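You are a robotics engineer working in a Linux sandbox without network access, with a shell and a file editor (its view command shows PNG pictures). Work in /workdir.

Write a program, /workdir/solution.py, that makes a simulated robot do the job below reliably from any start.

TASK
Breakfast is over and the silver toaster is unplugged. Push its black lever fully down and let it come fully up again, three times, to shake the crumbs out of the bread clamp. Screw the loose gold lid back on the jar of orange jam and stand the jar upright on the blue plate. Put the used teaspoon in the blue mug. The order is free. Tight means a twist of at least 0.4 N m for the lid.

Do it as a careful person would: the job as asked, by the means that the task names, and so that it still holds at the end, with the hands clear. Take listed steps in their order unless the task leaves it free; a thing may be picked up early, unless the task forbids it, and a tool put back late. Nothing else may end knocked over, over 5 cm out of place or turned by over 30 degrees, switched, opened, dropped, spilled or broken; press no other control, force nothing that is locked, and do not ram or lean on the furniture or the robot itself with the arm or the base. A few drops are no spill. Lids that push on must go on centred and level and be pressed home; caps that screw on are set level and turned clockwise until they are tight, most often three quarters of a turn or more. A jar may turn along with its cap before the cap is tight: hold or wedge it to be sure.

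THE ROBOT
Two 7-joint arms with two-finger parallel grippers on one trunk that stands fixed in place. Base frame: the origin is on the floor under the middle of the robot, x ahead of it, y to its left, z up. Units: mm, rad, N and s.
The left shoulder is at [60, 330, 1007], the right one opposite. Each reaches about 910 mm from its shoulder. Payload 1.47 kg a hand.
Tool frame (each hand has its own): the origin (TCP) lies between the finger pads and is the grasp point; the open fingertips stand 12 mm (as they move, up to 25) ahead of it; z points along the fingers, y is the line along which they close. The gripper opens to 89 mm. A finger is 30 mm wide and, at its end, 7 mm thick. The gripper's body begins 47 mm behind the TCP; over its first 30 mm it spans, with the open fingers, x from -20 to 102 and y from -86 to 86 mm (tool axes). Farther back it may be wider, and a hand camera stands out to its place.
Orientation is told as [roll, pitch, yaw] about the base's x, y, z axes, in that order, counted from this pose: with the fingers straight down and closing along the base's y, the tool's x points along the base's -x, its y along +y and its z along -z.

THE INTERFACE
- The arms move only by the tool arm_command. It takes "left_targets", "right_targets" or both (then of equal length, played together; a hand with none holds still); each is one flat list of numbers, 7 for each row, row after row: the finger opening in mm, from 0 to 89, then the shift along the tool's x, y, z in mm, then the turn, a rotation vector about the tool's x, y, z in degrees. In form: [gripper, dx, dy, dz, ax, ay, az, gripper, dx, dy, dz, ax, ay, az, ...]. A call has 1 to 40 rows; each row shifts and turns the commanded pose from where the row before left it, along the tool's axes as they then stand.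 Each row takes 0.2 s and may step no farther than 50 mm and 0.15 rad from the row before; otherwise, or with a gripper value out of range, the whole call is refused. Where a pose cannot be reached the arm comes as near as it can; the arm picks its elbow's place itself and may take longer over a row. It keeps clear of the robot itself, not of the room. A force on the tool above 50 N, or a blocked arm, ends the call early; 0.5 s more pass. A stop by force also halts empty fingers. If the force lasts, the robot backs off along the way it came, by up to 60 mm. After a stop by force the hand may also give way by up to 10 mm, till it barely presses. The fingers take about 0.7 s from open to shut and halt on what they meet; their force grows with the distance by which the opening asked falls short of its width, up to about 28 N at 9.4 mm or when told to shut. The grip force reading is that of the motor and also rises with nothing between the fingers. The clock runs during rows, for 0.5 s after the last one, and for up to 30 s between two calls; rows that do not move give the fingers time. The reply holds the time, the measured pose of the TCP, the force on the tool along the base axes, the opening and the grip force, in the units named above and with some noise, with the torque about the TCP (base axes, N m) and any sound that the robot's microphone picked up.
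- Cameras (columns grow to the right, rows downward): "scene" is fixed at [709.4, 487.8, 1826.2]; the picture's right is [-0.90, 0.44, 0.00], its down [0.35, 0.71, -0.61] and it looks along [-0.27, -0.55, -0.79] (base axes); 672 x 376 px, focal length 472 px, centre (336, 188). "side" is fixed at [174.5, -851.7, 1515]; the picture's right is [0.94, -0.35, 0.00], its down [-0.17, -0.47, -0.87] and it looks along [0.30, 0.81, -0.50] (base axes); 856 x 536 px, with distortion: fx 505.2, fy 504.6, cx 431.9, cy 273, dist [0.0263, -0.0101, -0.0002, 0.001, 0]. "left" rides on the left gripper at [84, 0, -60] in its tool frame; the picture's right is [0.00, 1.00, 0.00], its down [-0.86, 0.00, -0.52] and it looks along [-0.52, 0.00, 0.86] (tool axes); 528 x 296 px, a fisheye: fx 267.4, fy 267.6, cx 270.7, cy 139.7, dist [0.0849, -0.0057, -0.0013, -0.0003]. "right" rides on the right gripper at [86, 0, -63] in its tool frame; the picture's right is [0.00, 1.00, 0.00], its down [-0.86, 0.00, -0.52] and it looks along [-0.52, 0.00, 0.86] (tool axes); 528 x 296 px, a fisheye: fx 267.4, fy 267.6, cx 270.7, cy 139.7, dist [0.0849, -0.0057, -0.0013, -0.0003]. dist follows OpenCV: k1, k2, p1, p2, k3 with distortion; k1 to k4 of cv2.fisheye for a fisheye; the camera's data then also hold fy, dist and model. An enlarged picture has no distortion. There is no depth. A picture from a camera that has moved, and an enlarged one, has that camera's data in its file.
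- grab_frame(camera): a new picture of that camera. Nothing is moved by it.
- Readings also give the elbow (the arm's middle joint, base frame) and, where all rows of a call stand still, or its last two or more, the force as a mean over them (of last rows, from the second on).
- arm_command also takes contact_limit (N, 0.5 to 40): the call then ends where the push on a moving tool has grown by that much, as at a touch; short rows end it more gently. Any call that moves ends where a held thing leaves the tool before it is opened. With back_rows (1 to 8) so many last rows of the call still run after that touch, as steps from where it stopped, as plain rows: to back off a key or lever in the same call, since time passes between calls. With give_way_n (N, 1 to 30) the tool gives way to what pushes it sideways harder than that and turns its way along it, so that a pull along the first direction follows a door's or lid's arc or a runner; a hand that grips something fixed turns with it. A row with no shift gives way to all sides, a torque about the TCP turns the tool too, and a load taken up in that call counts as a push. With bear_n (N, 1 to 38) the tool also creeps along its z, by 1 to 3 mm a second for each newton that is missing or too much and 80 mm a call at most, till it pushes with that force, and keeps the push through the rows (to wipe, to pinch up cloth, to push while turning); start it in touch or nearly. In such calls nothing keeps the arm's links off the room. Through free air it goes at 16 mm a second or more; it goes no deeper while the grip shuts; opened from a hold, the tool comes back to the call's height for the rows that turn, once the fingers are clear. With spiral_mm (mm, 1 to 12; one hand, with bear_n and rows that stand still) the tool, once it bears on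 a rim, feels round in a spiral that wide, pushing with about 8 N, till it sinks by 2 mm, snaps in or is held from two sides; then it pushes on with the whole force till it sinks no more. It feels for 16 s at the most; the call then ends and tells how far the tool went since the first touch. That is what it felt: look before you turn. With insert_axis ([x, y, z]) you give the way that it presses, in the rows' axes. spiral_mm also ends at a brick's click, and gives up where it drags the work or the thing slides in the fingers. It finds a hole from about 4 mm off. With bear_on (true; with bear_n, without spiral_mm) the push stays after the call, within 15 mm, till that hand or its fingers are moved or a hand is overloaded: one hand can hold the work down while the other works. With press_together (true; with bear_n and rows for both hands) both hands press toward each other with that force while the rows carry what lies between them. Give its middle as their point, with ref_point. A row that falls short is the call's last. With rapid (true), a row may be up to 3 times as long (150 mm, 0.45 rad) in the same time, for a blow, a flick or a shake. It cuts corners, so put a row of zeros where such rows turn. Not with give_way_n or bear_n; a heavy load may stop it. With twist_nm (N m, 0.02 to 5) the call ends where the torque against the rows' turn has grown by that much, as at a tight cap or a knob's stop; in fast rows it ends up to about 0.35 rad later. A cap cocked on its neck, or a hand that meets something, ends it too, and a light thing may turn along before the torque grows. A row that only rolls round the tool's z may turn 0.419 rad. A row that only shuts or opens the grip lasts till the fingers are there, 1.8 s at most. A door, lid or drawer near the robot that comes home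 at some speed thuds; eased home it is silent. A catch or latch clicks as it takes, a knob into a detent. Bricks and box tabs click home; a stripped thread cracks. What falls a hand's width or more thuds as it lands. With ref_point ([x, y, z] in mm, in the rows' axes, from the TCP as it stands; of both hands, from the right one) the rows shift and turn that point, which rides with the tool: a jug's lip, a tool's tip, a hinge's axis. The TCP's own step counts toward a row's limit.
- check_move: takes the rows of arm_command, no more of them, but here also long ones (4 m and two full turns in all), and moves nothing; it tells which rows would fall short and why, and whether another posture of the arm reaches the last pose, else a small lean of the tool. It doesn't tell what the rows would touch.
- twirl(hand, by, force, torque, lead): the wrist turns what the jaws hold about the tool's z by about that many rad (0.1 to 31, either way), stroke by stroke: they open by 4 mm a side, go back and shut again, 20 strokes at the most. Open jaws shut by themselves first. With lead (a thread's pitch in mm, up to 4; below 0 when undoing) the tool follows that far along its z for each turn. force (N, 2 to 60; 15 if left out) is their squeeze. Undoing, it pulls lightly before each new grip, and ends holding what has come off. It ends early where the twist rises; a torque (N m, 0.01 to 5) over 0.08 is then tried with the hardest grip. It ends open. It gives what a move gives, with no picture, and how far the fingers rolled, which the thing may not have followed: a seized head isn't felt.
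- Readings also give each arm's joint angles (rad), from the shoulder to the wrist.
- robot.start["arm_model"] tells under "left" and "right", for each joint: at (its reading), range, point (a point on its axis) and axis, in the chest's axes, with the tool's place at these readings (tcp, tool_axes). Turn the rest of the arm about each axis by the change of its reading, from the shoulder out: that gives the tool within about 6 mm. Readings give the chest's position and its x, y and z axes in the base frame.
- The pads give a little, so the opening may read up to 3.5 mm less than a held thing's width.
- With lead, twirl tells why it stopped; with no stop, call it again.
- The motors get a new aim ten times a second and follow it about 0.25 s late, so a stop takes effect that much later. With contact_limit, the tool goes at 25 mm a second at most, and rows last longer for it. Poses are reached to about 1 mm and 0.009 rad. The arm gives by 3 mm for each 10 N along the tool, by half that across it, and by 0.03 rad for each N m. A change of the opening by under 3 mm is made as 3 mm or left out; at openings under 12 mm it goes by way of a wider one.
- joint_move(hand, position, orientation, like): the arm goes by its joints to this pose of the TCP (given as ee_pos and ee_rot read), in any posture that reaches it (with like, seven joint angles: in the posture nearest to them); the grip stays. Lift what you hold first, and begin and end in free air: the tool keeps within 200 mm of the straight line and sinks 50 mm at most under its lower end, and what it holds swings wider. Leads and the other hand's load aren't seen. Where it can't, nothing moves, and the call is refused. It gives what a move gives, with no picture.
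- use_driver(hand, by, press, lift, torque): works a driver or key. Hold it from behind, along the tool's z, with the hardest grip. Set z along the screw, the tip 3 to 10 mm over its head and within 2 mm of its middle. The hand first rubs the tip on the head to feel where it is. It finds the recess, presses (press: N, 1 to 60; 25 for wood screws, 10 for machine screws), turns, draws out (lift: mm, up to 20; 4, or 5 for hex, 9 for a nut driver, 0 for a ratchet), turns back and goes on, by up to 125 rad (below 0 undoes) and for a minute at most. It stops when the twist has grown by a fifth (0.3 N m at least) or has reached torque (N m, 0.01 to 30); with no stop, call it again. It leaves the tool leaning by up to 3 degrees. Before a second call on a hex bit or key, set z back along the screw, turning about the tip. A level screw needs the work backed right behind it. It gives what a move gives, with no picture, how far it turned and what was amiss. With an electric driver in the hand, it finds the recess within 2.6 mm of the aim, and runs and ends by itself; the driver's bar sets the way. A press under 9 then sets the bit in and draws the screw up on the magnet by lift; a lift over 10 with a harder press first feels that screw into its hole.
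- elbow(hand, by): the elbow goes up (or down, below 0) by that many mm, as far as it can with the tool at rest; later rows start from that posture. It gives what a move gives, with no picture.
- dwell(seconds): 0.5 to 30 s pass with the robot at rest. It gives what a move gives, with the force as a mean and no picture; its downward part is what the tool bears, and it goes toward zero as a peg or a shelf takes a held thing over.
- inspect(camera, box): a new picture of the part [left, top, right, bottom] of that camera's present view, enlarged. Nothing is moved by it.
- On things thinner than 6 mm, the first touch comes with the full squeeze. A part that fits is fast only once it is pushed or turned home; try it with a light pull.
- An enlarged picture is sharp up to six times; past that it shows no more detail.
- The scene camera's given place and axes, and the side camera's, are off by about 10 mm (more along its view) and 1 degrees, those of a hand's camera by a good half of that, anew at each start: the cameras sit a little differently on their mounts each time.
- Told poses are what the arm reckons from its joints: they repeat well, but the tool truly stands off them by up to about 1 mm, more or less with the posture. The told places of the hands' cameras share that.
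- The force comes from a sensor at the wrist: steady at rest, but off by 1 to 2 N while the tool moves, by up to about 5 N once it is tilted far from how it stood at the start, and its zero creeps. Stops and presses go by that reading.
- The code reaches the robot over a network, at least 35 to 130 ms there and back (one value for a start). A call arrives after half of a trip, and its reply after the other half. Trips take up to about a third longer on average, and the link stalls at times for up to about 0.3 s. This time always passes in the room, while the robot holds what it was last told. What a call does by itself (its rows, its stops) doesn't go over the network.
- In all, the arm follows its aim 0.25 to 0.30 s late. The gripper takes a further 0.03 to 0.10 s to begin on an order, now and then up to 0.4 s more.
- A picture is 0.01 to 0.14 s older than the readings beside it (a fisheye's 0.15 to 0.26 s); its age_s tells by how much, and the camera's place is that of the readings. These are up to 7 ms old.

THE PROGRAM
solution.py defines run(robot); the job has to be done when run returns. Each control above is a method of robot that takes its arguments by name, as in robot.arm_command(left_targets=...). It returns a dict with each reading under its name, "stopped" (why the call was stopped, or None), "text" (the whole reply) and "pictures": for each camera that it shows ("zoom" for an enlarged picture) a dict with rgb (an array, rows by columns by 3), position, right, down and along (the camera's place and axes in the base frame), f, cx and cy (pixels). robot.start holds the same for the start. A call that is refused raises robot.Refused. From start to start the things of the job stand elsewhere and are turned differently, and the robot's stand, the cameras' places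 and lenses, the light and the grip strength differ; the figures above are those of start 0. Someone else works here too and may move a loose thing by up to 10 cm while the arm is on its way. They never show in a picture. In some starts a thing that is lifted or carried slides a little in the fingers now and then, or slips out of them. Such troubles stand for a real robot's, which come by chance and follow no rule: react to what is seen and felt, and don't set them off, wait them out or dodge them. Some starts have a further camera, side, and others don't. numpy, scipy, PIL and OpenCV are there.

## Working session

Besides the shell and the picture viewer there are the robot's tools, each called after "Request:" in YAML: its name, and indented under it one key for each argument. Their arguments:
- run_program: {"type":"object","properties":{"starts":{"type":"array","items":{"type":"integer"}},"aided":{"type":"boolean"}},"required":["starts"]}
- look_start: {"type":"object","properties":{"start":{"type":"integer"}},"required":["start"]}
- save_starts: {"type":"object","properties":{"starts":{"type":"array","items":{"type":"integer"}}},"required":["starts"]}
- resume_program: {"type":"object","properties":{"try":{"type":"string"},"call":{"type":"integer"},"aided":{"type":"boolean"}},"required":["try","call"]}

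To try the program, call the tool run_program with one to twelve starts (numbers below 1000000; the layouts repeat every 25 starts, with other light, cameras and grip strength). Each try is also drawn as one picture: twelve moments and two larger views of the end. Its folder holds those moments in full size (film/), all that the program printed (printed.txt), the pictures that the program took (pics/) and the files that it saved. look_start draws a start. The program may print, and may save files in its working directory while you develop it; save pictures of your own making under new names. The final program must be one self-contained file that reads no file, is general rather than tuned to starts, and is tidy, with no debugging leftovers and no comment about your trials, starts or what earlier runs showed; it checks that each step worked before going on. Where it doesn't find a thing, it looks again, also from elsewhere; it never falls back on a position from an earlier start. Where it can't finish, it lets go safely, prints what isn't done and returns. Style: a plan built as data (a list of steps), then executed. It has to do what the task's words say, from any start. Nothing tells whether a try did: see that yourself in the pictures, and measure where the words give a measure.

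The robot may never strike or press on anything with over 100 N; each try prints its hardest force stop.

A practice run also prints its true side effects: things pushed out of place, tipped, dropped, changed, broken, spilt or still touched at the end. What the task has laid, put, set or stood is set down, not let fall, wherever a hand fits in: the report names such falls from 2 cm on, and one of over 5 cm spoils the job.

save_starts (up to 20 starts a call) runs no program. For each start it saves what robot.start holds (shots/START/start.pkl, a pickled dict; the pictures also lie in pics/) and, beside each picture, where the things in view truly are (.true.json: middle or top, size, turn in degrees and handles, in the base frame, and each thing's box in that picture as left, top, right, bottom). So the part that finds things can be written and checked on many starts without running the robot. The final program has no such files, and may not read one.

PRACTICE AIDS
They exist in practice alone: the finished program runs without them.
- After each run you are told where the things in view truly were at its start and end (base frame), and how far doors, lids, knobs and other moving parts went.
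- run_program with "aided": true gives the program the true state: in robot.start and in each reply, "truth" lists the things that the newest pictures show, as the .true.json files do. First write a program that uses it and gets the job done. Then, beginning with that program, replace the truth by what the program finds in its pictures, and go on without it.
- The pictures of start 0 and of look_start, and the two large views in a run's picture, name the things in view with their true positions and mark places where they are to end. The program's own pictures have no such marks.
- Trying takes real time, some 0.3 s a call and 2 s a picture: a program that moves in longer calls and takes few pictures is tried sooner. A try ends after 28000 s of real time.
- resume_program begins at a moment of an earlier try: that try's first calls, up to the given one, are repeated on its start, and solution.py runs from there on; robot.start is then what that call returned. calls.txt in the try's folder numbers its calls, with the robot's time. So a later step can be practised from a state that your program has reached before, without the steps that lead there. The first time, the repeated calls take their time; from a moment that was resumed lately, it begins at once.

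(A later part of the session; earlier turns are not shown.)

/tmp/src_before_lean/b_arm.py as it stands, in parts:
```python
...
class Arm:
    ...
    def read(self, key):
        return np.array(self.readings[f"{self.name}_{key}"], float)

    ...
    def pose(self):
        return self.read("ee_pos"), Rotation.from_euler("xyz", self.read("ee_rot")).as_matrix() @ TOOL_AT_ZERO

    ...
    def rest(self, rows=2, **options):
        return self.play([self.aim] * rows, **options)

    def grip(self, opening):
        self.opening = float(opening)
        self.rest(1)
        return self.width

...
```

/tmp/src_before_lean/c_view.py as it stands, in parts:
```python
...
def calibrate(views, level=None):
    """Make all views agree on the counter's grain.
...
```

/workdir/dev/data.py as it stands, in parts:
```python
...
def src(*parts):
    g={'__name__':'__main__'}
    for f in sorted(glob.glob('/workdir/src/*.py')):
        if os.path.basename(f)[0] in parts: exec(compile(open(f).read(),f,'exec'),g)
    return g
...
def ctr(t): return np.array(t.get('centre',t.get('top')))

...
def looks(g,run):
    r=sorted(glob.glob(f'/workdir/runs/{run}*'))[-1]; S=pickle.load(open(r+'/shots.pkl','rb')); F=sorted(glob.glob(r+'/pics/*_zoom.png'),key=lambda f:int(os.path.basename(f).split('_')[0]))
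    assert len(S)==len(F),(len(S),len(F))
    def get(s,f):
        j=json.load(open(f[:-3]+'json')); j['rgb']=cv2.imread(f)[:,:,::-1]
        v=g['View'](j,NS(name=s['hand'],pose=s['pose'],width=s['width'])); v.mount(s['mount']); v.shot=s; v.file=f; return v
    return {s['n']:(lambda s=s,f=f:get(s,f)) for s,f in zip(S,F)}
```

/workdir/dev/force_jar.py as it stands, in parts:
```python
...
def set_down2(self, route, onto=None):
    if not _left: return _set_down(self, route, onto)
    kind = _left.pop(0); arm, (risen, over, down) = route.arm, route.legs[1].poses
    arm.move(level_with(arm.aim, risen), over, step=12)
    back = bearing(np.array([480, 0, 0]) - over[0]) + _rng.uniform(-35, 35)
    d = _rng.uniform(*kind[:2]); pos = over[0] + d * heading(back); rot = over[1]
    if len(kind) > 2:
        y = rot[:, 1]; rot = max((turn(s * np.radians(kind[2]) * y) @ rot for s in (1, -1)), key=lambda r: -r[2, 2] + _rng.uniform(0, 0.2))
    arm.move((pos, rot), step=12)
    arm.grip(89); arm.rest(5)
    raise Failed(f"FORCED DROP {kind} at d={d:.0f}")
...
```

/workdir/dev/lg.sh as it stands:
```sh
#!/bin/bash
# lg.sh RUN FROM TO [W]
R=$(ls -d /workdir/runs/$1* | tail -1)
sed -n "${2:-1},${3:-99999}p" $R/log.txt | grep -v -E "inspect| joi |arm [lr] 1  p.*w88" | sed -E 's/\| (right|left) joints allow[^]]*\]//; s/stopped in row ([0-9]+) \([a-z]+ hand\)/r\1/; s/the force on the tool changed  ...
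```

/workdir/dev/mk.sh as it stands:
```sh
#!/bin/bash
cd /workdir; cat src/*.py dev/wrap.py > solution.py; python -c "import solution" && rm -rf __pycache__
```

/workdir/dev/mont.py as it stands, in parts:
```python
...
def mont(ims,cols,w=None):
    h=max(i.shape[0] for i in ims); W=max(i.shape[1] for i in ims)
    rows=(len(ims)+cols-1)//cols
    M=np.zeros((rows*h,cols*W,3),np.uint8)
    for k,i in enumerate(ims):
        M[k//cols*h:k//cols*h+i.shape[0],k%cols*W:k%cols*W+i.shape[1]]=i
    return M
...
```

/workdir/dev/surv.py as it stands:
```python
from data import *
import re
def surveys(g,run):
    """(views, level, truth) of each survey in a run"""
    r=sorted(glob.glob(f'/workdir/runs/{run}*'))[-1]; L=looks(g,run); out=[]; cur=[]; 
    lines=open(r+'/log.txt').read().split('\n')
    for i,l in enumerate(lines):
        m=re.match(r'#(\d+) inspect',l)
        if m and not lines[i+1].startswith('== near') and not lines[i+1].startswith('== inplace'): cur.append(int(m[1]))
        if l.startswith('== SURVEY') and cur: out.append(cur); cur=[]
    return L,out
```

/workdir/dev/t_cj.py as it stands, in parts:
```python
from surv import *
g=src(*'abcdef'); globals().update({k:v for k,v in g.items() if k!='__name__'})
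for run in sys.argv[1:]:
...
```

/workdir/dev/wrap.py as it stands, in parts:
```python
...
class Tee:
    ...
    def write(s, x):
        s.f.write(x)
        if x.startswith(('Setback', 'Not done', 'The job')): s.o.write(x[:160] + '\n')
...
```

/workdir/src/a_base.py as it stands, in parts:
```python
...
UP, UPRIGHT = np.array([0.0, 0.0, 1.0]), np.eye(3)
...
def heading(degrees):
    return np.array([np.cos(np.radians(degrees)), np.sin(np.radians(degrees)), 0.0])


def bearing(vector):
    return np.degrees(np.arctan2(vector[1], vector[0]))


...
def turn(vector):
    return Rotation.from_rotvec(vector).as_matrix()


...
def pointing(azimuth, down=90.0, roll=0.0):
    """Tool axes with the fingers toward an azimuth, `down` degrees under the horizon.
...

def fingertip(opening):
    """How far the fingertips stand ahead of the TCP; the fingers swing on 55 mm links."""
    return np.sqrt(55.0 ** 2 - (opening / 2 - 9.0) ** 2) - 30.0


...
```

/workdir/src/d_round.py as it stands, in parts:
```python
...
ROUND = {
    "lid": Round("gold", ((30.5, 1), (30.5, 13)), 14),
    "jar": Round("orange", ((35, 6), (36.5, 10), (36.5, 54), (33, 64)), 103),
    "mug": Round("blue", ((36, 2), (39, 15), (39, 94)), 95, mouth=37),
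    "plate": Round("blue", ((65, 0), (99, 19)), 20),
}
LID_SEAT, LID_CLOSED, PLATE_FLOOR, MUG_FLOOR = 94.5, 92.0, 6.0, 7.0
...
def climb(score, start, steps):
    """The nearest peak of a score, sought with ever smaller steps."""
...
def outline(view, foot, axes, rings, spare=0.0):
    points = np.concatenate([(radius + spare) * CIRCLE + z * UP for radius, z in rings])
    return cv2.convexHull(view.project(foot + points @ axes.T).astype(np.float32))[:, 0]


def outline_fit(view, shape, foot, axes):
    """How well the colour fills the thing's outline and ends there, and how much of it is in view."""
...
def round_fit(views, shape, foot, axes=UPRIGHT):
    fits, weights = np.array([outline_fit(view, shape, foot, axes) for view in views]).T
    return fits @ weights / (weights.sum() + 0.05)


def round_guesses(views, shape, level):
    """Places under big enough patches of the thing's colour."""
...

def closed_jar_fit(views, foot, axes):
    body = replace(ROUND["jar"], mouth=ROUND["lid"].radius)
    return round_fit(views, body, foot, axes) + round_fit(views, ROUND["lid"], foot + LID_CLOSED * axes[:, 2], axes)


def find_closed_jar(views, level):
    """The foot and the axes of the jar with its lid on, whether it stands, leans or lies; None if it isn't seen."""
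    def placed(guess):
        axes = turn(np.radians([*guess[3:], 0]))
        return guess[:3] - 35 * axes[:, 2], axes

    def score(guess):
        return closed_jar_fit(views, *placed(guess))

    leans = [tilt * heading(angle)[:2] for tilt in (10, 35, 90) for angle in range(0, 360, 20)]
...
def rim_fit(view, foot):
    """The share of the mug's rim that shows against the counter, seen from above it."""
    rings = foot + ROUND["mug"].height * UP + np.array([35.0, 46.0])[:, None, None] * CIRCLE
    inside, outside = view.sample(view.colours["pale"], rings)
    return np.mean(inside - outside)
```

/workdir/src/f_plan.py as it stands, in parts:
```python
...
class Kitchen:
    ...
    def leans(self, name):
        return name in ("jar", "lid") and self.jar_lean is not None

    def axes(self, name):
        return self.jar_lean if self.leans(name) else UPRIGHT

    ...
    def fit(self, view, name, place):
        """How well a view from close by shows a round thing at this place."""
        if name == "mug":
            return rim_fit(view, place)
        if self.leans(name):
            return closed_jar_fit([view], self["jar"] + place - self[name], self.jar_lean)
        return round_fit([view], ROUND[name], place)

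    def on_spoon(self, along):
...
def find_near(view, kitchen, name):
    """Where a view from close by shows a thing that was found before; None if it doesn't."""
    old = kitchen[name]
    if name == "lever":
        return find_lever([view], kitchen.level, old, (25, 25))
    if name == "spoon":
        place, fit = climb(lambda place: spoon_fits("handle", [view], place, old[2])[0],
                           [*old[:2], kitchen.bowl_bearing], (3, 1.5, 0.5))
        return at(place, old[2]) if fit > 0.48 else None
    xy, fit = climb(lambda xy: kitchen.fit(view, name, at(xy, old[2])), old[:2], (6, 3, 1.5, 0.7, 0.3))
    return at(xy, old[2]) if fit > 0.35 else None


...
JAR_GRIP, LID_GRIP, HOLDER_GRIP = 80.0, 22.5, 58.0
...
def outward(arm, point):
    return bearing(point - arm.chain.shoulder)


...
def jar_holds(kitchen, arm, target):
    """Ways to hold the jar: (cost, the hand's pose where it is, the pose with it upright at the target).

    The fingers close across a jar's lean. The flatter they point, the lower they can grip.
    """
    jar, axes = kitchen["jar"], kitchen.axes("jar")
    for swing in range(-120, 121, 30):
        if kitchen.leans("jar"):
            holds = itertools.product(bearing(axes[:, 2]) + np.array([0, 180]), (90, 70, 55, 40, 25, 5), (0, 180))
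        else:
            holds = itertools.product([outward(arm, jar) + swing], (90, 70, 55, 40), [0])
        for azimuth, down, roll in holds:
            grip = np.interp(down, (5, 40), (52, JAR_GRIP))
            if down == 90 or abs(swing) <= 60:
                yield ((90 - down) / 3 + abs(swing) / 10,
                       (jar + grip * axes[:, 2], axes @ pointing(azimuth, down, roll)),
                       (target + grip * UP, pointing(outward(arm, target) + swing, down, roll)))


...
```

```bash
cd /workdir; python - <<'EOF'
def sub(path, old, new):
    s = open(path).read()
    assert s.count(old) == 1, (path, old, s.count(old))
    open(path, 'w').write(s.replace(old, new))
f = 'src/f_plan.py'
sub(f, '''            grip = np.interp(down, (5, 40), (52, JAR_GRIP))
            if down == 90 or abs(swing) <= 60:
                yield ((90 - down) / 3 + abs(swing) / 10,
                       (jar + grip * axes[:, 2], axes @ pointing(azimuth, down, roll)),
                       (target + grip * UP, pointing(outward(arm, target) + swing, down, roll)))
''', '''            grip = np.interp(down, (5, 40), (52, JAR_GRIP))
            grasp = jar + grip * axes[:, 2], axes @ pointing(azimuth, down, roll)
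            release = target + grip * UP, pointing(outward(arm, target) + swing, down, roll)
            if down == 90 or abs(swing) <= 60:
                yield max(slant(grasp), slant(release)) / 3 + abs(swing) / 10, grasp, release
''')
sub('src/a_base.py', '''def fingertip(opening):''', '''def slant(pose):
    """By how many degrees the fingers are off straight down."""
    return np.degrees(np.arccos(np.clip(-pose[1][2, 2], -1, 1)))


def fingertip(opening):''')
EOF
sed -i "s/print('Setback-no: lean', \(.*\))$/print(' '.join(map(str, ('Setback-no: lean', \1))))/" dev/force_jar.py; tail -3 dev/force_jar.py
dev/mk.sh; echo "FORCED = [(85, 110), (60, 130), (170, 190, 48)]" >> solution.py; cat dev/force_jar.py >> solution.py
```

```text
    _survey(self); k = self.kitchen
    print(' '.join(map(str, ('Setback-no: lean', None if k.jar_lean is None else k.jar_lean[:, 2].round(2).tolist(), 'true', ((_true('lid') - _true('jar')) / 48).round(2).tolist(), 'jar', _true('jar').round().tolist(), 'd', round(gap(_true('jar'), _true('plate')))))))
Job.survey = survey2
```

Request:
resume_program:
  try: "032_start100"
  call: 114
  aided: true

```text
start 100: the program ran to its end; ended at 713 s after 258 calls; force stops 0; side effects: jam jar tipped; jam jar was dropped, not set down; picture: runs/034_start100/film.png
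truly, at the start (base frame, mm): toaster lever middle [881.0, 70.0, 1041.0], slid to -0.0 (shut 0.0, open 76.0); apricot jam jar middle [552.0, -107.0, 966.0], turned 132.0 degrees; side plate top [470.0, 205.0, 921.0], turned -168.0 degrees; teaspoon middle [430.0, -412.0, 922.0], turned -80.0 degrees; mug blue top [713.0, -156.0, 922.0], turned 72.0 degrees; side plate middle [470.0, 205.0, 925.0], turned -168.0 degrees; lid middle [500.0, 20.0, 922.0], turned -90.0 degrees
truly, at the end (base frame, mm): toaster lever middle [881.0, 70.0, 1041.0], slid to -0.0 (shut 0.0, open 76.0); apricot jam jar middle [321.0, 260.0, 36.0], turned -61.0 degrees; side plate top [470.0, 204.0, 921.0], turned -166.0 degrees; teaspoon middle [430.0, -412.0, 922.0], turned -80.0 degrees; mug blue top [713.0, -156.0, 922.0], turned 72.0 degrees; third tripod leg middle [405.0, 585.0, 958.0], turned to 2.7 degrees (shut 0.0, open 52.0); second tripod leg middle [408.0, 572.0, 928.0], turned to 2.2 degrees (shut 0.0, open 52.0); first tripod leg middle [404.0, 615.0, 930.0], turned to 7.7 degrees (shut 0.0, open 52.0)
truly, parts that move: toaster lever slides from 0 (shut) to 76 (open) mm: -0 at the start, -0 to -0 on the way, -0 at the end; third tripod leg turns from 0 (shut) to 52 (open) degrees: 2.7 at the start, 2.7 to 2.7 on the way, 2.7 at the end; second tripod leg turns from 0 (shut) to 52 (open) degrees: 2.2 at the start, 2.2 to 2.2 on the way, 2.2 at the end; first tripod leg turns from 0 (shut) to 52 (open) degrees: 7.7 at the start, 7.7 to 7.7 on the way, 7.7 at the end; kettle lid turns from 0 (shut) to 82 (open) degrees: -0 at the start, -0 to -0 on the way, -0 at the end; kettle switch turns from 0 (shut) to 14 (open) degrees: 0 at the start, 0 to 0 on the way,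 0 at the end; toaster browning dial turns from 0 (shut) to 250 (open) degrees: 100 at the start, 100 to 100 on the way, 100 at the end; toaster cancel button slides from 0 (shut) to 2 (open) mm: -0 at the start, -0 to -0 on the way, -0 at the end
Setback-no: lean None true [0.0, 0.0, 1.02] jar [552.0, -107.0, 966.0] d 323
Setback: FORCED DROP (85, 110) at d=101
Setback-no: lean [0.12, 0.99, 0.11] true [0.12, 0.98, 0.0] jar [464.0, 193.0, 957.0] d 13
Setback: the lid is not seen where it was
Setback-no: lean [0.16, 0.92, 0.36] true [0.12, 0.98, 0.0] jar [464.0, 193.0, 957.0] d 13
Setback: FORCED DROP (60, 130) at d=79
Setback-no: lean [0.38, 0.92, 0.08] true [0.4, 0.92, 0.08] jar [524.0, 219.0, 961.0] d 56
Setback: FORCED DROP (170, 190, 48) at d=182
Setback-no: lean None true [1.96, -4.77, 21.19] jar [321.0, 260.0, 36.0] d 159
Not done: stand the jar on the blue plate
```

```bash
cd /workdir; dev/lg.sh 034_start100 1 9999 150 | grep -v -E "plate \[|mug \[|lever \[|spoon \[" | sed -n 14,200p
```

```text
#44 306s arm l 4  p[522.5,-80.7,1099.1] F[-1.0,0.7,-1.0] T[-0.12,-0.19,0.01] w88.9  
== near lid [550.1,-107.0,1007.1] err [-1.9,-0.0]
#47 310s arm l 14 {'contact_limit': 4} p[536.0,-94.8,1046.9] F[-0.9,0.8,-1.0] T[-0.13,-0.17,0.0] w88.9  
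== near lid [550.1,-107.0,1007.1] err [-1.9,-0.0]
#50 315s arm l 14 {'contact_limit': 4} p[549.8,-107.3,996.1] F[-1.1,0.8,-1.0] T[-0.14,-0.21,0.0] w88.9  
== inplace lid 0.86
#53 317s arm l 1  p[550.2,-106.4,996.5] F[-0.5,2.5,-0.2] T[-0.07,-0.22,0.03] w71.3  
#54 318s arm l 5  p[549.4,-107.7,1029.3] F[-1.1,1.0,-5.9] T[-0.17,-0.22,-0.01] w71.3  
#55 327s arm l 40  p[471.3,199.3,1028.7] F[-0.6,0.4,-5.8] T[-0.07,-0.14,-0.01] w71.3  
#56 328s arm l 4  p[469.6,204.9,1028.5] F[-0.8,0.5,-5.6] T[-0.07,-0.17,-0.01] w71.3  
#57 332s arm l 14  p[462.7,104.8,1029.0] F[-0.5,0.5,-5.8] T[-0.08,-0.13,-0.02] w71.3  
#59 334s arm l 5  p[462.7,104.7,1029.2] F[-0.7,-0.1,-0.9] T[-0.11,-0.14,-0.02] w88.9  
Setback: FORCED DROP (85,110) at d=101
#61 338s arm l 14  p[469.4,205.4,1028.9] F[-0.5,0.6,-1.1] T[-0.09,-0.14,-0.02] w88.9  
#62 347s arm l 40  p[547.7,-100.9,1028.5] F[-0.7,0.9,-1.4] T[-0.17,-0.17,-0.01] w88.9  
#63 348s arm l 4  p[549.3,-106.6,1029.0] F[-1.2,1.0,-1.3] T[-0.18,-0.22,0.0] w88.9  
#64 352s arm l 18 {'contact_limit': 3} p[549.3,-106.9,992.3] F[-0.9,0.8,-1.2] T[-0.14,-0.18,0.01] w88.9  
#66 354s arm l 2  p[535.0,-94.1,1044.6] F[-0.9,0.5,-1.1] T[-0.1,-0.17,0.02] w88.9  
#67 356s arm l 6  p[512.9,-74.6,1190.0] F[-0.8,0.7,-1.4] T[-0.13,-0.18,0.0] w88.9  
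== SURVEY level 915.1 bowl 280 handle 72 lean [0.12,0.99,0.11] true [0.12,0.98,0.0]
==     jar [455.7,143.2,951.3] err [-8.3,-49.8]
==     lid [467.2,233.9,961.4] err [-2.8,-6.1]
Setback-no: lean [0.12,0.99,0.11] true [0.12,0.98,0.0] jar [464.0,193.0,957.0] d 13
== STEP stand the jar on the blue plate
#104 427s arm l 6  p[475.8,303.4,1032.5] F[-3.4,1.6,-1.6] T[-0.3,-0.33,0.41] w88.9  
== near lid None
Setback: the lid is not seen where it was
#107 429s arm l 6  p[476.4,303.9,1189.9] F[-3.2,1.1,-1.7] T[-0.29,-0.32,0.38] w88.9  
== SURVEY level 915.1 bowl 280 handle 72 lean [0.16,0.92,0.36] true [0.12,0.98,0.0]
==     jar [456.0,152.5,935.6] err [-8.0,-40.5]
==     lid [470.9,237.1,968.5] err [0.9,-2.9]
Setback-no: lean [0.16,0.92,0.36] true [0.12,0.98,0.0] jar [464.0,193.0,957.0] d 13
== STEP stand the jar on the blue plate
#145 500s arm l 5  p[479.2,286.3,1055.4] F[-2.5,0.9,-1.1] T[-0.2,-0.31,0.22] w88.9  
== near lid [472.4,258.4,968.5] err [2.4,18.4]
#148 504s arm l 14 {'contact_limit': 4} p[474.0,256.4,1010.2] F[-2.4,0.9,-0.9] T[-0.18,-0.29,0.21] w88.9  
== near lid None
#151 509s arm l 14 {'contact_limit': 4} p[468.7,226.0,964.6] F[-2.4,1.0,-1.2] T[-0.21,-0.29,0.23] w88.9  
== inplace lid 0.21
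#154 511s arm l 1  p[468.6,226.4,964.9] F[-2.8,1.0,-1.1] T[-0.17,-0.32,0.24] w69.8  
#155 513s arm l 9  p[469.3,226.8,1028.9] F[-2.5,0.9,-6.2] T[-0.05,-0.33,0.23] w69.8  
#156 518s arm l 23  p[469.3,207.0,1028.4] F[-0.6,1.2,-6.4] T[-0.17,-0.25,-0.08] w69.8  
#157 521s arm l 11  p[513.0,140.1,1028.3] F[-1.0,1.1,-6.3] T[-0.17,-0.28,-0.06] w69.8  
#159 524s arm l 5  p[512.9,140.1,1028.3] F[-0.8,1.2,-1.8] T[-0.18,-0.26,-0.08] w88.6  
Setback: FORCED DROP (60,130) at d=79
#161 527s arm l 11  p[469.2,206.2,1028.5] F[-1.0,0.3,-1.4] T[-0.2,-0.28,-0.07] w88.9  
#162 532s arm l 23  p[469.5,226.6,1028.2] F[-2.5,1.0,-0.9] T[-0.21,-0.31,0.22] w88.6  
#163 535s arm l 34 {'contact_limit': 3} p[469.8,226.5,1013.2] F[-2.8,0.8,0.3] T[-0.18,-0.38,0.23] w88.9 STOP r11: touch
#165 537s arm l 2  p[473.5,257.0,1058.0] F[-2.3,1.0,-1.3] T[-0.23,-0.28,0.2] w88.6  
#166 538s arm l 5  p[474.5,257.1,1190.0] F[-2.4,0.9,-1.2] T[-0.2,-0.3,0.21] w88.6  
== SURVEY level 915.1 bowl 280 handle 72 lean [0.38,0.92,0.08] true [0.4,0.92,0.08]
==     jar [504.5,171.7,957.3] err [-19.5,-47.3]
==     lid [539.7,256.4,964.8] err [-3.3,-6.6]
Setback-no: lean [0.38,0.92,0.08] true [0.4,0.92,0.08] jar [524.0,219.0,961.0] d 56
== STEP stand the jar on the blue plate
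#203 614s arm l 6  p[567.0,323.1,1033.6] F[-3.6,1.2,-0.7] T[-0.18,-0.32,0.43] w88.6  
== near lid [538.5,252.2,964.8] err [-4.5,-10.8]
#206 618s arm l 15 {'contact_limit': 4} p[549.7,280.1,999.3] F[-3.4,1.7,-0.8] T[-0.24,-0.31,0.44] w88.6  
== near lid [537.0,247.0,964.8] err [-6.0,-16.0]
#209 622s arm l 15 {'contact_limit': 4} p[531.6,236.8,964.3] F[-3.3,1.3,-0.9] T[-0.22,-0.28,0.41] w88.6  
== inplace lid 0.84
#212 624s arm l 1  p[531.6,237.3,964.2] F[-3.9,1.3,-0.8] T[-0.21,-0.29,0.44] w71.3  
#213 627s arm l 9  p[531.7,237.0,1028.4] F[-3.5,1.3,-5.4] T[-0.1,-0.37,0.44] w69.8  
#214 632s arm l 23  p[468.6,206.2,1028.3] F[-1.1,1.2,-6.4] T[-0.18,-0.23,-0.07] w69.8  
#215 638s arm l 25  p[404.2,36.3,1028.1] F[-0.1,0.0,-4.2] T[-0.02,-0.09,0.0] w69.8  
#217 640s arm l 5  p[404.3,36.2,1028.4] F[-0.1,0.1,1.0] T[-0.03,-0.06,0.01] w88.9   heard: thud
Setback: FORCED DROP (170,190,48) at d=182
#219 646s arm l 25  p[468.6,205.6,1029.4] F[-1.2,1.4,-1.8] T[-0.21,-0.3,-0.08] w88.9  
#220 652s arm l 23  p[531.8,237.1,1029.3] F[-3.5,1.1,-0.9] T[-0.19,-0.31,0.42] w88.9  
#221 659s arm l 34 {'contact_limit': 3} p[531.7,235.4,961.2] F[-3.3,1.1,-1.0] T[-0.21,-0.29,0.41] w88.9  
#223 661s arm l 2  p[547.6,274.9,996.9] F[-3.4,1.5,-0.9] T[-0.23,-0.3,0.43] w88.9  
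#224 663s arm l 7  p[537.3,275.2,1190.7] F[-3.9,1.0,-1.1] T[-0.21,-0.34,0.45] w88.9  
== SURVEY level 915.1 bowl 280 handle 72 lean None true [1.96,-4.77,21.19]
Setback-no: lean None true [1.96,-4.77,21.19] jar [321.0,260.0,36.0] d 159
Not done: stand the jar on the blue plate
```

View /workdir/runs/034_start100/film.png

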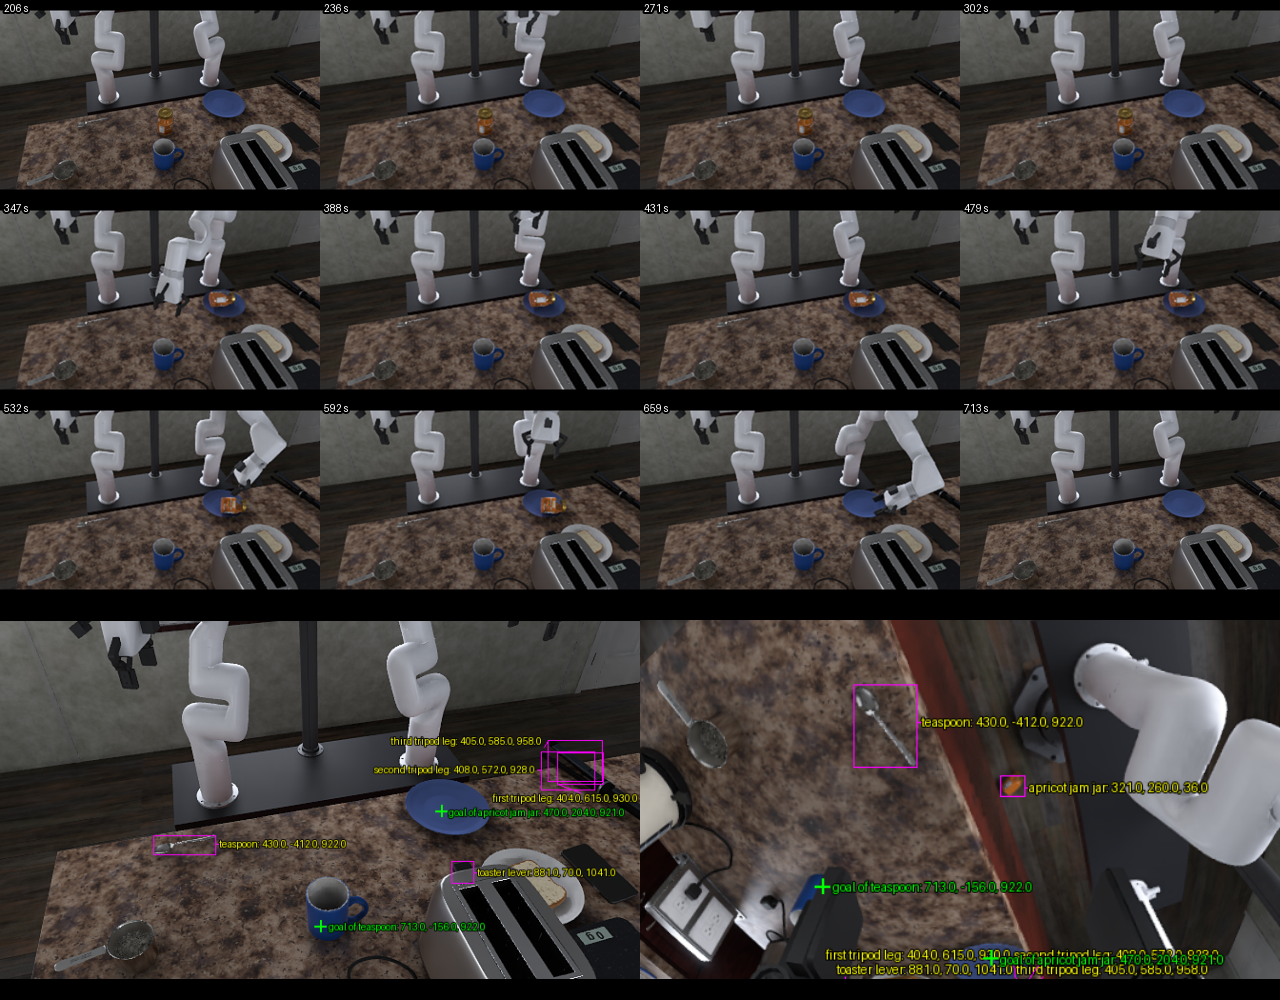

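```bash
cd /workdir/dev; cat > t_cj2.py <<'EOF'
from surv import *
g=src(*'abcdef'); globals().update({k:v for k,v in g.items() if k!='__name__'})
run=sys.argv[1]; L=looks(g,run); ims=[]
def true_pose(T):
    ax=ctr(T['lid'])-ctr(T['apricot jam jar']); ax/=np.linalg.norm(ax); c=np.cross(UP,ax); A=turn(c/max(1e-6,np.linalg.norm(c))*np.arccos(ax[2])); return ctr(T['apricot jam jar'])-51.5*ax,A
body=replace(ROUND['jar'],mouth=30.5)
for n in map(int,sys.argv[2].split(',')):
    v=L[n](); f,A=true_pose(v.shot['truth']); ax=A[:,2]
    print(n,np.round(outline_fit(v,body,f,A),2),np.round(outline_fit(v,ROUND['lid'],f+92*ax,A),2))
    for im in (v.rgb[:,:,::-1].copy(),np.dstack([60*(1-v.clear),255*v.colours['gold'],255*v.colours['orange']]).astype(np.uint8)):
        for o in (outline(v,f,A,body.rings),outline(v,f+92*ax,A,ROUND['lid'].rings)): cv2.polylines(im,[o.round().astype(np.int32)],True,(255,255,0),1)
        ims.append(cv2.resize(im,None,fx=.5,fy=.5))
cv2.imwrite('m.png',mont(ims,6))
EOF
python t_cj2.py 034_start100 106,147,150,153,205,208
```

```text
106 [-0.13  1.  ] [0.45 1.  ]
147 [0.09 1.  ] [0.32 1.  ]
150 [-0.08  1.  ] [0.37 1.  ]
153 [-0.12  1.  ] [0.57 0.82]
205 [-0.1  1. ] [0.78 1.  ]
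208 [-0.04  1.  ] [0.73 1.  ]
```

View /workdir/dev/m.png

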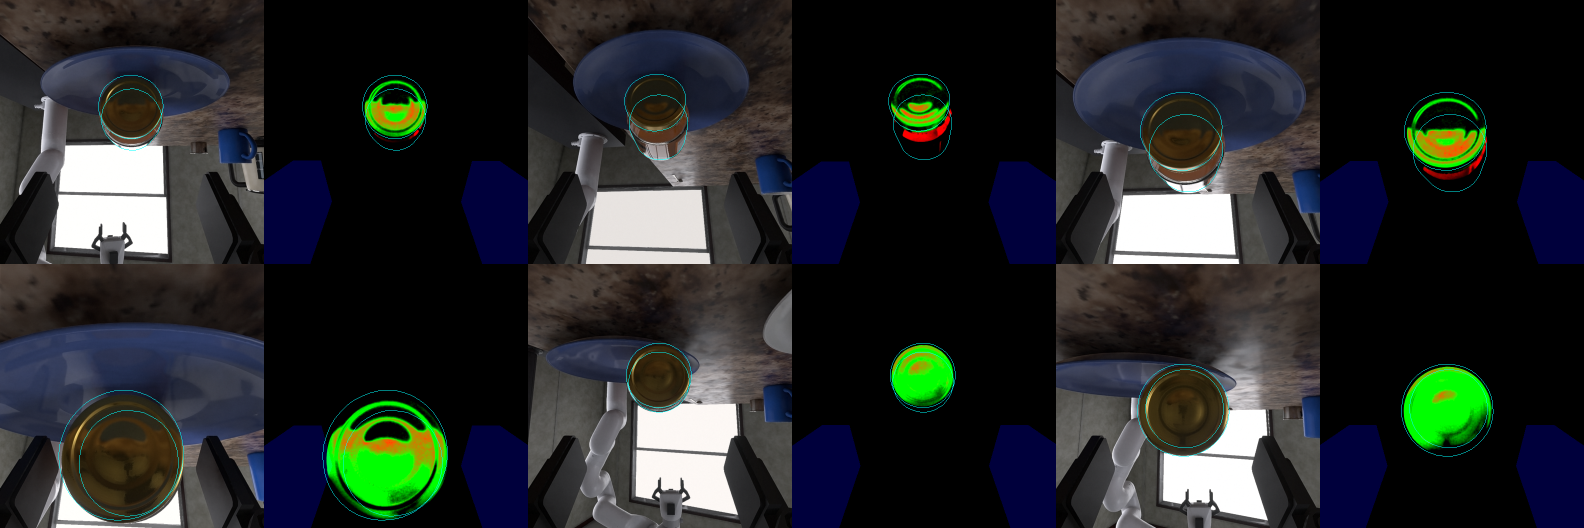

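```bash
cd /workdir; python - <<'EOF'
def sub(path, old, new):
    s = open(path).read()
    assert s.count(old) == 1, (path, old, s.count(old))
    open(path, 'w').write(s.replace(old, new))
f = 'src/f_plan.py'
sub(f, '''        if name == "mug":
            return rim_fit(view, place)
        if self.leans(name):
            return closed_jar_fit([view], self["jar"] + place - self[name], self.jar_lean)
        return round_fit([view], ROUND[name], place)
''', '''        return rim_fit(view, place) if name == "mug" else round_fit([view], ROUND[name], place, self.axes(name))
''')
sub(f, '''    xy, fit = climb(lambda xy: kitchen.fit(view, name, at(xy, old[2])), old[:2], (6, 3, 1.5, 0.7, 0.3))
    return at(xy, old[2]) if fit > 0.35 else None
''', '''    ways = [heading(bearing(kitchen.jar_lean[:, 2]) + 90)] if kitchen.leans(name) else UPRIGHT[:2]
    shift, fit = climb(lambda shift: kitchen.fit(view, name, old + shift @ ways), [0] * len(ways), (6, 3, 1.5, 0.7, 0.3))
    return old + shift @ ways if fit > 0.35 else None
''')
d = 'src/d_round.py'
sub(d, '''def closed_jar_fit(views, foot, axes):
    body = replace(ROUND["jar"], mouth=ROUND["lid"].radius)
    return round_fit(views, body, foot, axes) + round_fit(views, ROUND["lid"], foot + LID_CLOSED * axes[:, 2], axes)


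''', '')
sub(d, '''    def placed(guess):
        axes = turn(np.radians([*guess[3:], 0]))
        return guess[:3] - 35 * axes[:, 2], axes

    def score(guess):
        return closed_jar_fit(views, *placed(guess))
''', '''    body = replace(ROUND["jar"], mouth=ROUND["lid"].radius)

    def placed(guess):
        axes = turn(np.radians([*guess[3:], 0]))
        return guess[:3] - 35 * axes[:, 2], axes

    def score(guess):
        foot, axes = placed(guess)
        lid = foot + LID_CLOSED * axes[:, 2]
        return round_fit(views, body, foot, axes) + round_fit(views, ROUND["lid"], lid, axes)
''')
sub('dev/force_jar.py', 'arm.grip(89); arm.rest(5)', 'arm.grip(89); arm.rest(5); arm.load.width = 200')
EOF
dev/mk.sh; echo "FORCED = [(85, 115), (55, 90), (100, 135)]" >> solution.py; cat dev/force_jar.py >> solution.py; for r in 101 104; do awk '$3=="inspect"{c++} c==0{l=$0} 1' runs/032_start$r/calls.txt | sed -n "$((r==101?160:112)),$((r==101?170:122))p" | tr '\n' ';'; echo; done
```

```text
160 303.7 s joint_move;161 304.7 s arm_command;162 305.7 s arm_command;163 306.9 s arm_command;164 308.1 s arm_command;165 310.0 s arm_command;166 314.8 s joint_move;167 315.6 s arm_command;168 320.9 s joint_move;169 321.7 s arm_command;170 321.8 s inspect;
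112 212.6 s arm_command;113 214.3 s arm_command;114 219.2 s joint_move;115 219.9 s arm_command;116 221.1 s arm_command;117 222.6 s arm_command;118 224.6 s joint_move;119 225.6 s arm_command;120 230.9 s joint_move;121 231.7 s arm_command;122 231.7 s inspect;
```

Request:
resume_program:
  try: "032_start101"
  call: 167
  aided: true

```text
start 101: the program ran to its end; ended at 798 s after 262 calls; force stops 0; side effects: none; picture: runs/035_start101/film.png
truly, at the start (base frame, mm): toaster lever middle [931.0, 120.0, 1041.0], slid to -0.0 (shut 0.0, open 76.0); apricot jam jar middle [691.0, 77.0, 966.0], turned -175.0 degrees; side plate top [524.0, 479.0, 921.0], turned -82.0 degrees; teaspoon middle [536.0, -97.0, 922.0], turned -64.0 degrees; mug blue top [617.0, -400.0, 922.0], turned -126.0 degrees; lid middle [550.0, 70.0, 922.0], turned -90.0 degrees
truly, at the end (base frame, mm): toaster lever middle [931.0, 120.0, 1041.0], slid to -0.0 (shut 0.0, open 76.0); apricot jam jar middle [523.0, 485.0, 973.0], turned -4.0 degrees; side plate top [525.0, 482.0, 921.0], turned -84.0 degrees; teaspoon middle [536.0, -97.0, 922.0], turned -64.0 degrees; mug blue top [617.0, -400.0, 922.0], turned -126.0 degrees; lid middle [523.0, 485.0, 1021.0], turned -149.0 degrees; third tripod leg middle [455.0, 635.0, 958.0], turned to 2.7 degrees (shut 0.0, open 52.0); side plate middle [525.0, 482.0, 925.0], turned -84.0 degrees; second tripod leg middle [458.0, 622.0, 928.0], turned to 2.2 degrees (shut 0.0, open 52.0); first tripod leg middle [454.0, 665.0, 930.0], turned to 7.7 degrees (shut 0.0, open 52.0)
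truly, parts that move: toaster lever slides from 0 (shut) to 76 (open) mm: -0 at the start, -0 to -0 on the way, -0 at the end; third tripod leg turns from 0 (shut) to 52 (open) degrees: 2.7 at the start, 2.7 to 2.7 on the way, 2.7 at the end; second tripod leg turns from 0 (shut) to 52 (open) degrees: 2.2 at the start, 2.2 to 2.2 on the way, 2.2 at the end; first tripod leg turns from 0 (shut) to 52 (open) degrees: 7.7 at the start, 7.7 to 7.7 on the way, 7.7 at the end; kettle switch turns from 0 (shut) to 14 (open) degrees: 0 at the start, 0 to 0 on the way, 0 at the end; kettle lid turns from 0 (shut) to 82 (open) degrees: -0 at the start, -0 to -0 on the way, -0 at the end; toaster browning dial turns from 0 (shut) to 250 (open) degrees: 100 at the start, 100 to 100 on the way, 100 at the end; toaster cancel button slides from 0 (shut) to 2 (open) mm: -0 at the start, -0 to -0 on the way, -0 at the end
Setback-no: lean None true [0.0, 0.0, 1.02] jar [463.0, 158.0, 966.0] d 327
Setback: FORCED DROP (85, 115) at d=95
Setback-no: lean [-0.36, -0.93, 0.03] true [-0.38, -0.94, 0.0] jar [459.0, 298.0, 951.0] d 192
Setback: FORCED DROP (55, 90) at d=86
Setback-no: lean [-0.03, 0.39, 0.92] true [-0.06, 0.38, 0.92] jar [537.0, 417.0, 979.0] d 64
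Setback: FORCED DROP (100, 135) at d=128
Setback-no: lean [0.15, -0.32, 0.94] true [0.12, -0.33, 0.94] jar [558.0, 343.0, 972.0] d 143
Setback-no: lean [0.1, -0.15, 0.98] true [0.0, 0.0, 1.0] jar [523.0, 485.0, 973.0] d 4
The job is done.
```

Request:
resume_program:
  try: "032_start104"
  call: 119
  aided: true

```text
start 104: the program ran to its end; ended at 695 s after 262 calls; force stops 0; side effects: none; picture: runs/036_start104/film.png
truly, at the start (base frame, mm): toaster lever middle [831.0, 120.0, 1041.0], slid to -0.0 (shut 0.0, open 76.0); apricot jam jar middle [556.0, -75.0, 966.0], turned -38.0 degrees; side plate top [421.0, 359.0, 921.0], turned -83.0 degrees; teaspoon middle [468.0, -240.0, 922.0], turned 147.0 degrees; measuring cup middle [650.0, -500.0, 941.0], turned -78.0 degrees; mug middle [738.0, -241.0, 962.0], turned -89.0 degrees; lid middle [450.0, 70.0, 922.0], turned -90.0 degrees
truly, at the end (base frame, mm): toaster lever middle [831.0, 120.0, 1041.0], slid to -0.0 (shut 0.0, open 76.0); apricot jam jar middle [424.0, 362.0, 973.0], turned -55.0 degrees; side plate top [422.0, 361.0, 921.0], turned -84.0 degrees; teaspoon middle [468.0, -240.0, 922.0], turned 147.0 degrees; mug blue top [738.0, -223.0, 922.0], turned -89.0 degrees; lid middle [424.0, 362.0, 1021.0], turned -8.0 degrees; side plate middle [422.0, 361.0, 925.0], turned -84.0 degrees; third tripod leg middle [355.0, 635.0, 958.0], turned to 2.7 degrees (shut 0.0, open 52.0); second tripod leg middle [358.0, 622.0, 928.0], turned to 2.2 degrees (shut 0.0, open 52.0); first tripod leg middle [354.0, 665.0, 930.0], turned to 7.7 degrees (shut 0.0, open 52.0)
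truly, parts that move: toaster lever slides from 0 (shut) to 76 (open) mm: -0 at the start, -0 to -0 on the way, -0 at the end; third tripod leg turns from 0 (shut) to 52 (open) degrees: 2.7 at the start, 2.7 to 2.7 on the way, 2.7 at the end; second tripod leg turns from 0 (shut) to 52 (open) degrees: 2.2 at the start, 2.2 to 2.2 on the way, 2.2 at the end; first tripod leg turns from 0 (shut) to 52 (open) degrees: 7.7 at the start, 7.7 to 7.7 on the way, 7.7 at the end; kettle switch turns from 0 (shut) to 14 (open) degrees: 0 at the start, 0 to 0 on the way, 0 at the end; kettle lid turns from 0 (shut) to 82 (open) degrees: -0 at the start, -0 to -0 on the way, -0 at the end; toaster browning dial turns from 0 (shut) to 250 (open) degrees: 100 at the start, 100 to 100 on the way, 100 at the end; toaster cancel button slides from 0 (shut) to 2 (open) mm: -0 at the start, -0 to -0 on the way, -0 at the end
Setback-no: lean None true [0.0, 0.0, 1.02] jar [555.0, -76.0, 966.0] d 455
Setback: FORCED DROP (85, 115) at d=102
Setback-no: lean [0.19, -0.5, 0.85] true [0.21, -0.44, 0.88] jar [480.0, 237.0, 974.0] d 136
Setback: FORCED DROP (55, 90) at d=67
Setback-no: lean [-0.25, 0.15, 0.96] true [-0.19, 0.21, 0.96] jar [459.0, 316.0, 978.0] d 58
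Setback: FORCED DROP (100, 135) at d=131
Setback-no: lean None true [0.0, 0.0, 1.02] jar [484.0, 240.0, 966.0] d 136
Setback-no: lean None true [0.0, 0.0, 1.0] jar [424.0, 362.0, 973.0] d 2
The job is done.
```

```bash
cd /workdir; grep -E "near|inplace|STEP" runs/035_start101/log.txt runs/036_start104/log.txt | cut -d: -f2- | cut -c1-70 | paste - - | head -30; cd dev; cat > t_cj4.py <<'EOF'
from surv import *
g=src(*'abcdef'); globals().update({k:v for k,v in g.items() if k!='__name__'})
def fcj(views,level,contact,neck,wl=1.0):
    body = replace(ROUND["jar"], mouth=ROUND["lid"].radius)
    if neck: body=replace(body,rings=body.rings+((neck,80),))
    def placed(guess):
        axes = turn(np.radians([*guess[3:], 0]))
        foot=guess[:3] - 35 * axes[:, 2]
        if contact: foot[2]=max(foot[2],level+34*np.linalg.norm(axes[:2,2]))
        return foot, axes
    def score(guess):
        foot, axes = placed(guess)
        return round_fit(views, body, foot, axes) + wl*round_fit(views, ROUND["lid"], foot + LID_CLOSED * axes[:, 2], axes)
    leans = [tilt * heading(angle)[:2] for tilt in (10, 35, 90) for angle in range(0, 360, 20)]
    peaks = [climb(score, max((np.r_[xy, level + 40, lean] for lean in leans), key=score), (12, 5)) for xy in round_guesses(views, ROUND["jar"], level)]
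    guess, fit = climb(score, max(peaks, key=lambda peak: peak[1])[0], (3, 1.5, 0.7))
    return (*placed(guess),fit)
for run in sys.argv[1:]:
    L,SV=surveys(g,run)
    for sv in SV:
        V=[L[n]() for n in sv]; T=V[-1].shot['truth']
        if 'lid' not in T or np.linalg.norm(ctr(T['lid'])-ctr(T['apricot jam jar']))>60: continue
        m,lev,bare=calibrate(V,914.8); ax=ctr(T['lid'])-ctr(T['apricot jam jar']); ax=ax/np.linalg.norm(ax); o=f'{run} {sv[0]:3d} tilt {np.degrees(np.arccos(ax[2])):3.0f} '
        for c,n in ((0,0),(1,0),(1,22),(1,27)):
            f,A,fit=fcj(V,lev,c,n); e=f+70*A[:,2]-(ctr(T['apricot jam jar'])+18.5*ax)
            o+='| %4.1f° %4.1fmm %.2f '%(np.degrees(np.arccos(min(1,A[:,2]@ax))),np.linalg.norm(e),fit)
        print(o,flush=True)
EOF
(python t_cj4.py 033_start100 034_start100 035_start101 > /tmp/o1 &  python t_cj4.py 036_start104 032_start103 032_start105 > /tmp/o2; wait); cat /tmp/o1 /tmp/o2
```

```text
== STEP stand the jar on the blue plate	== near lid [462.0, 157.7, 1007.4] err [-1.0, -0.3]
== near lid [460.9, 158.1, 1007.4] err [-2.1, 0.1]	== inplace lid 0.59
== STEP stand the jar on the blue plate	== near lid [444.5, 260.0, 954.2] err [3.5, 7.0]
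== near lid [444.6, 260.0, 954.2] err [3.6, 7.0]	== inplace lid 0.38
== STEP stand the jar on the blue plate	== near lid [533.1, 437.1, 1009.4] err [-0.9, 2.1]
== near lid [533.8, 437.2, 1009.4] err [-0.2, 2.2]	== inplace lid 0.47
== STEP stand the jar on the blue plate	== near lid [562.0, 329.7, 1009.6] err [-2.0, 2.7]
== near lid [562.0, 329.7, 1009.6] err [-2.0, 2.7]	== inplace lid 0.77
== inplace plate 0.22	== STEP OK
== STEP stand the jar on the blue plate	== near lid [554.5, -75.8, 1006.8] err [-0.5, 0.2]
== near lid [554.2, -75.5, 1006.8] err [-0.8, 0.5]	== inplace lid 0.87
== STEP stand the jar on the blue plate	== near lid [487.8, 221.1, 1011.5] err [-2.2, 5.1]
== near lid [487.5, 221.0, 1011.5] err [-2.5, 5.0]	== inplace lid 0.83
== STEP stand the jar on the blue plate	== near lid [452.2, 324.6, 1016.8] err [2.2, -1.4]
== near lid [451.8, 324.0, 1016.8] err [1.8, -2.0]	== inplace lid 0.63
== STEP stand the jar on the blue plate	== near lid [482.6, 240.8, 1006.8] err [-1.4, 0.8]
== near lid [482.6, 240.5, 1006.8] err [-1.4, 0.5]	== inplace lid 0.65
== inplace plate 0.63	== STEP OK
033_start100   3 tilt   0 |  1.8°  2.1mm 1.42 |  0.8°  2.5mm 1.41 |  4.1°  4.9mm 1.37 |  4.1°  4.9mm 1.37 
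033_start100  72 tilt  90 |  2.7°  2.5mm 0.89 |  2.8°  2.5mm 0.89 |  1.7°  1.5mm 0.91 |  1.7°  1.5mm 0.93 
034_start100   3 tilt   0 |  1.5°  1.8mm 1.41 |  1.5°  2.6mm 1.40 |  4.1°  4.9mm 1.37 |  4.1°  4.9mm 1.37 
034_start100  72 tilt  90 |  6.2°  2.4mm 0.90 |  0.9°  2.2mm 0.92 |  1.3°  1.6mm 0.96 |  0.6°  1.6mm 0.97 
034_start100 113 tilt  90 | 18.3°  6.5mm 0.85 |  0.6°  2.5mm 0.93 |  1.1°  1.2mm 0.97 |  0.9°  1.1mm 0.98 
034_start100 171 tilt  85 |  1.2°  0.5mm 1.03 |  0.8°  0.3mm 1.03 |  1.8°  1.0mm 1.06 |  1.5°  1.0mm 1.07 
035_start101   3 tilt   0 |  2.1°  1.4mm 1.47 |  0.8°  1.2mm 1.43 |  0.5°  0.7mm 1.44 |  0.5°  0.7mm 1.44 
035_start101  68 tilt  90 |  0.8°  2.4mm 1.03 |  0.8°  2.4mm 1.03 |  3.0°  1.2mm 1.06 |  3.0°  1.2mm 1.07 
035_start101 123 tilt  23 |  1.3° 11.6mm 1.31 | 32.5°  7.4mm 1.27 | 32.5°  7.4mm 1.28 | 34.5° 14.0mm 1.35 
035_start101 178 tilt  21 |  0.6°  1.8mm 1.33 |  9.4°  2.6mm 1.25 |  9.4°  2.6mm 1.25 |  9.4°  2.6mm 1.25 
035_start101 233 tilt   0 |  7.5°  6.4mm 1.19 |  7.5°  6.1mm 1.19 |  7.5°  6.1mm 1.19 |  7.5°  6.1mm 1.19 
036_start104   3 tilt   0 |  2.6°  1.4mm 1.33 |  1.1°  2.1mm 1.34 |  1.1°  2.1mm 1.35 |  1.1°  2.1mm 1.35 
036_start104  68 tilt  29 |  4.2°  4.5mm 1.38 |  4.2°  4.5mm 1.38 |  4.0°  4.4mm 1.37 |  4.6°  4.5mm 1.36 
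036_start104 123 tilt  16 |  9.1°  5.5mm 1.14 |  9.1°  5.5mm 1.14 |  4.6°  2.6mm 1.28 |  5.2°  2.8mm 1.27 
036_start104 178 tilt   0 |  0.5°  1.2mm 1.35 |  0.7°  1.3mm 1.35 |  0.7°  1.3mm 1.35 |  0.7°  1.3mm 1.35 
036_start104 233 tilt   0 |  0.7°  2.8mm 1.21 |  0.7°  2.8mm 1.21 |  0.7°  2.8mm 1.21 |  0.7°  2.8mm 1.21 
032_start103 116 tilt   0 |  7.5°  3.3mm 1.37 |  1.5°  2.2mm 1.43 |  1.5°  2.2mm 1.43 |  1.5°  2.2mm 1.43 
032_start103 168 tilt  21 |  1.0°  2.8mm 1.30 |  0.5°  4.2mm 1.29 |  0.5°  4.2mm 1.28 |  0.5°  4.2mm 1.27 
032_start103 215 tilt  21 |  0.3°  3.7mm 1.45 |  0.3°  4.3mm 1.45 |  0.3°  4.3mm 1.42 |  0.3°  4.3mm 1.41 
032_start103 262 tilt  21 |  1.5°  2.8mm 1.36 |  0.6°  2.1mm 1.36 |  1.8°  2.4mm 1.36 |  1.9°  2.5mm 1.36 
032_start103 309 tilt  21 |  2.5°  2.9mm 1.35 |  2.7°  4.1mm 1.34 |  2.7°  4.1mm 1.32 |  2.7°  4.1mm 1.31 
032_start103 381 tilt  21 |  2.6°  3.1mm 1.35 |  2.7°  3.8mm 1.33 |  1.0°  3.3mm 1.30 |  1.0°  3.3mm 1.29 
032_start103 446 tilt  21 |  2.1°  1.8mm 1.34 |  2.1°  1.8mm 1.34 |  2.1°  1.8mm 1.31 |  2.1°  1.8mm 1.31 
032_start105 169 tilt   0 |  2.7°  2.0mm 1.42 |  3.9°  4.3mm 1.40 |  4.5°  4.4mm 1.40 |  4.5°  4.4mm 1.40 
032_start105 225 tilt   0 |  4.2°  7.6mm 1.32 |  4.2°  7.6mm 1.32 |  4.2°  7.6mm 1.32 |  4.2°  7.6mm 1.32 
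032_start105 299 tilt   0 |  5.7° 15.5mm 1.20 |  5.7° 15.5mm 1.20 |  5.7° 15.5mm 1.20 |  5.7° 15.7mm 1.20 
032_start105 364 tilt   0 |  4.2° 10.2mm 1.30 |  4.2° 10.2mm 1.30 |  4.2° 10.2mm 1.30 |  4.2° 10.2mm 1.30 
```

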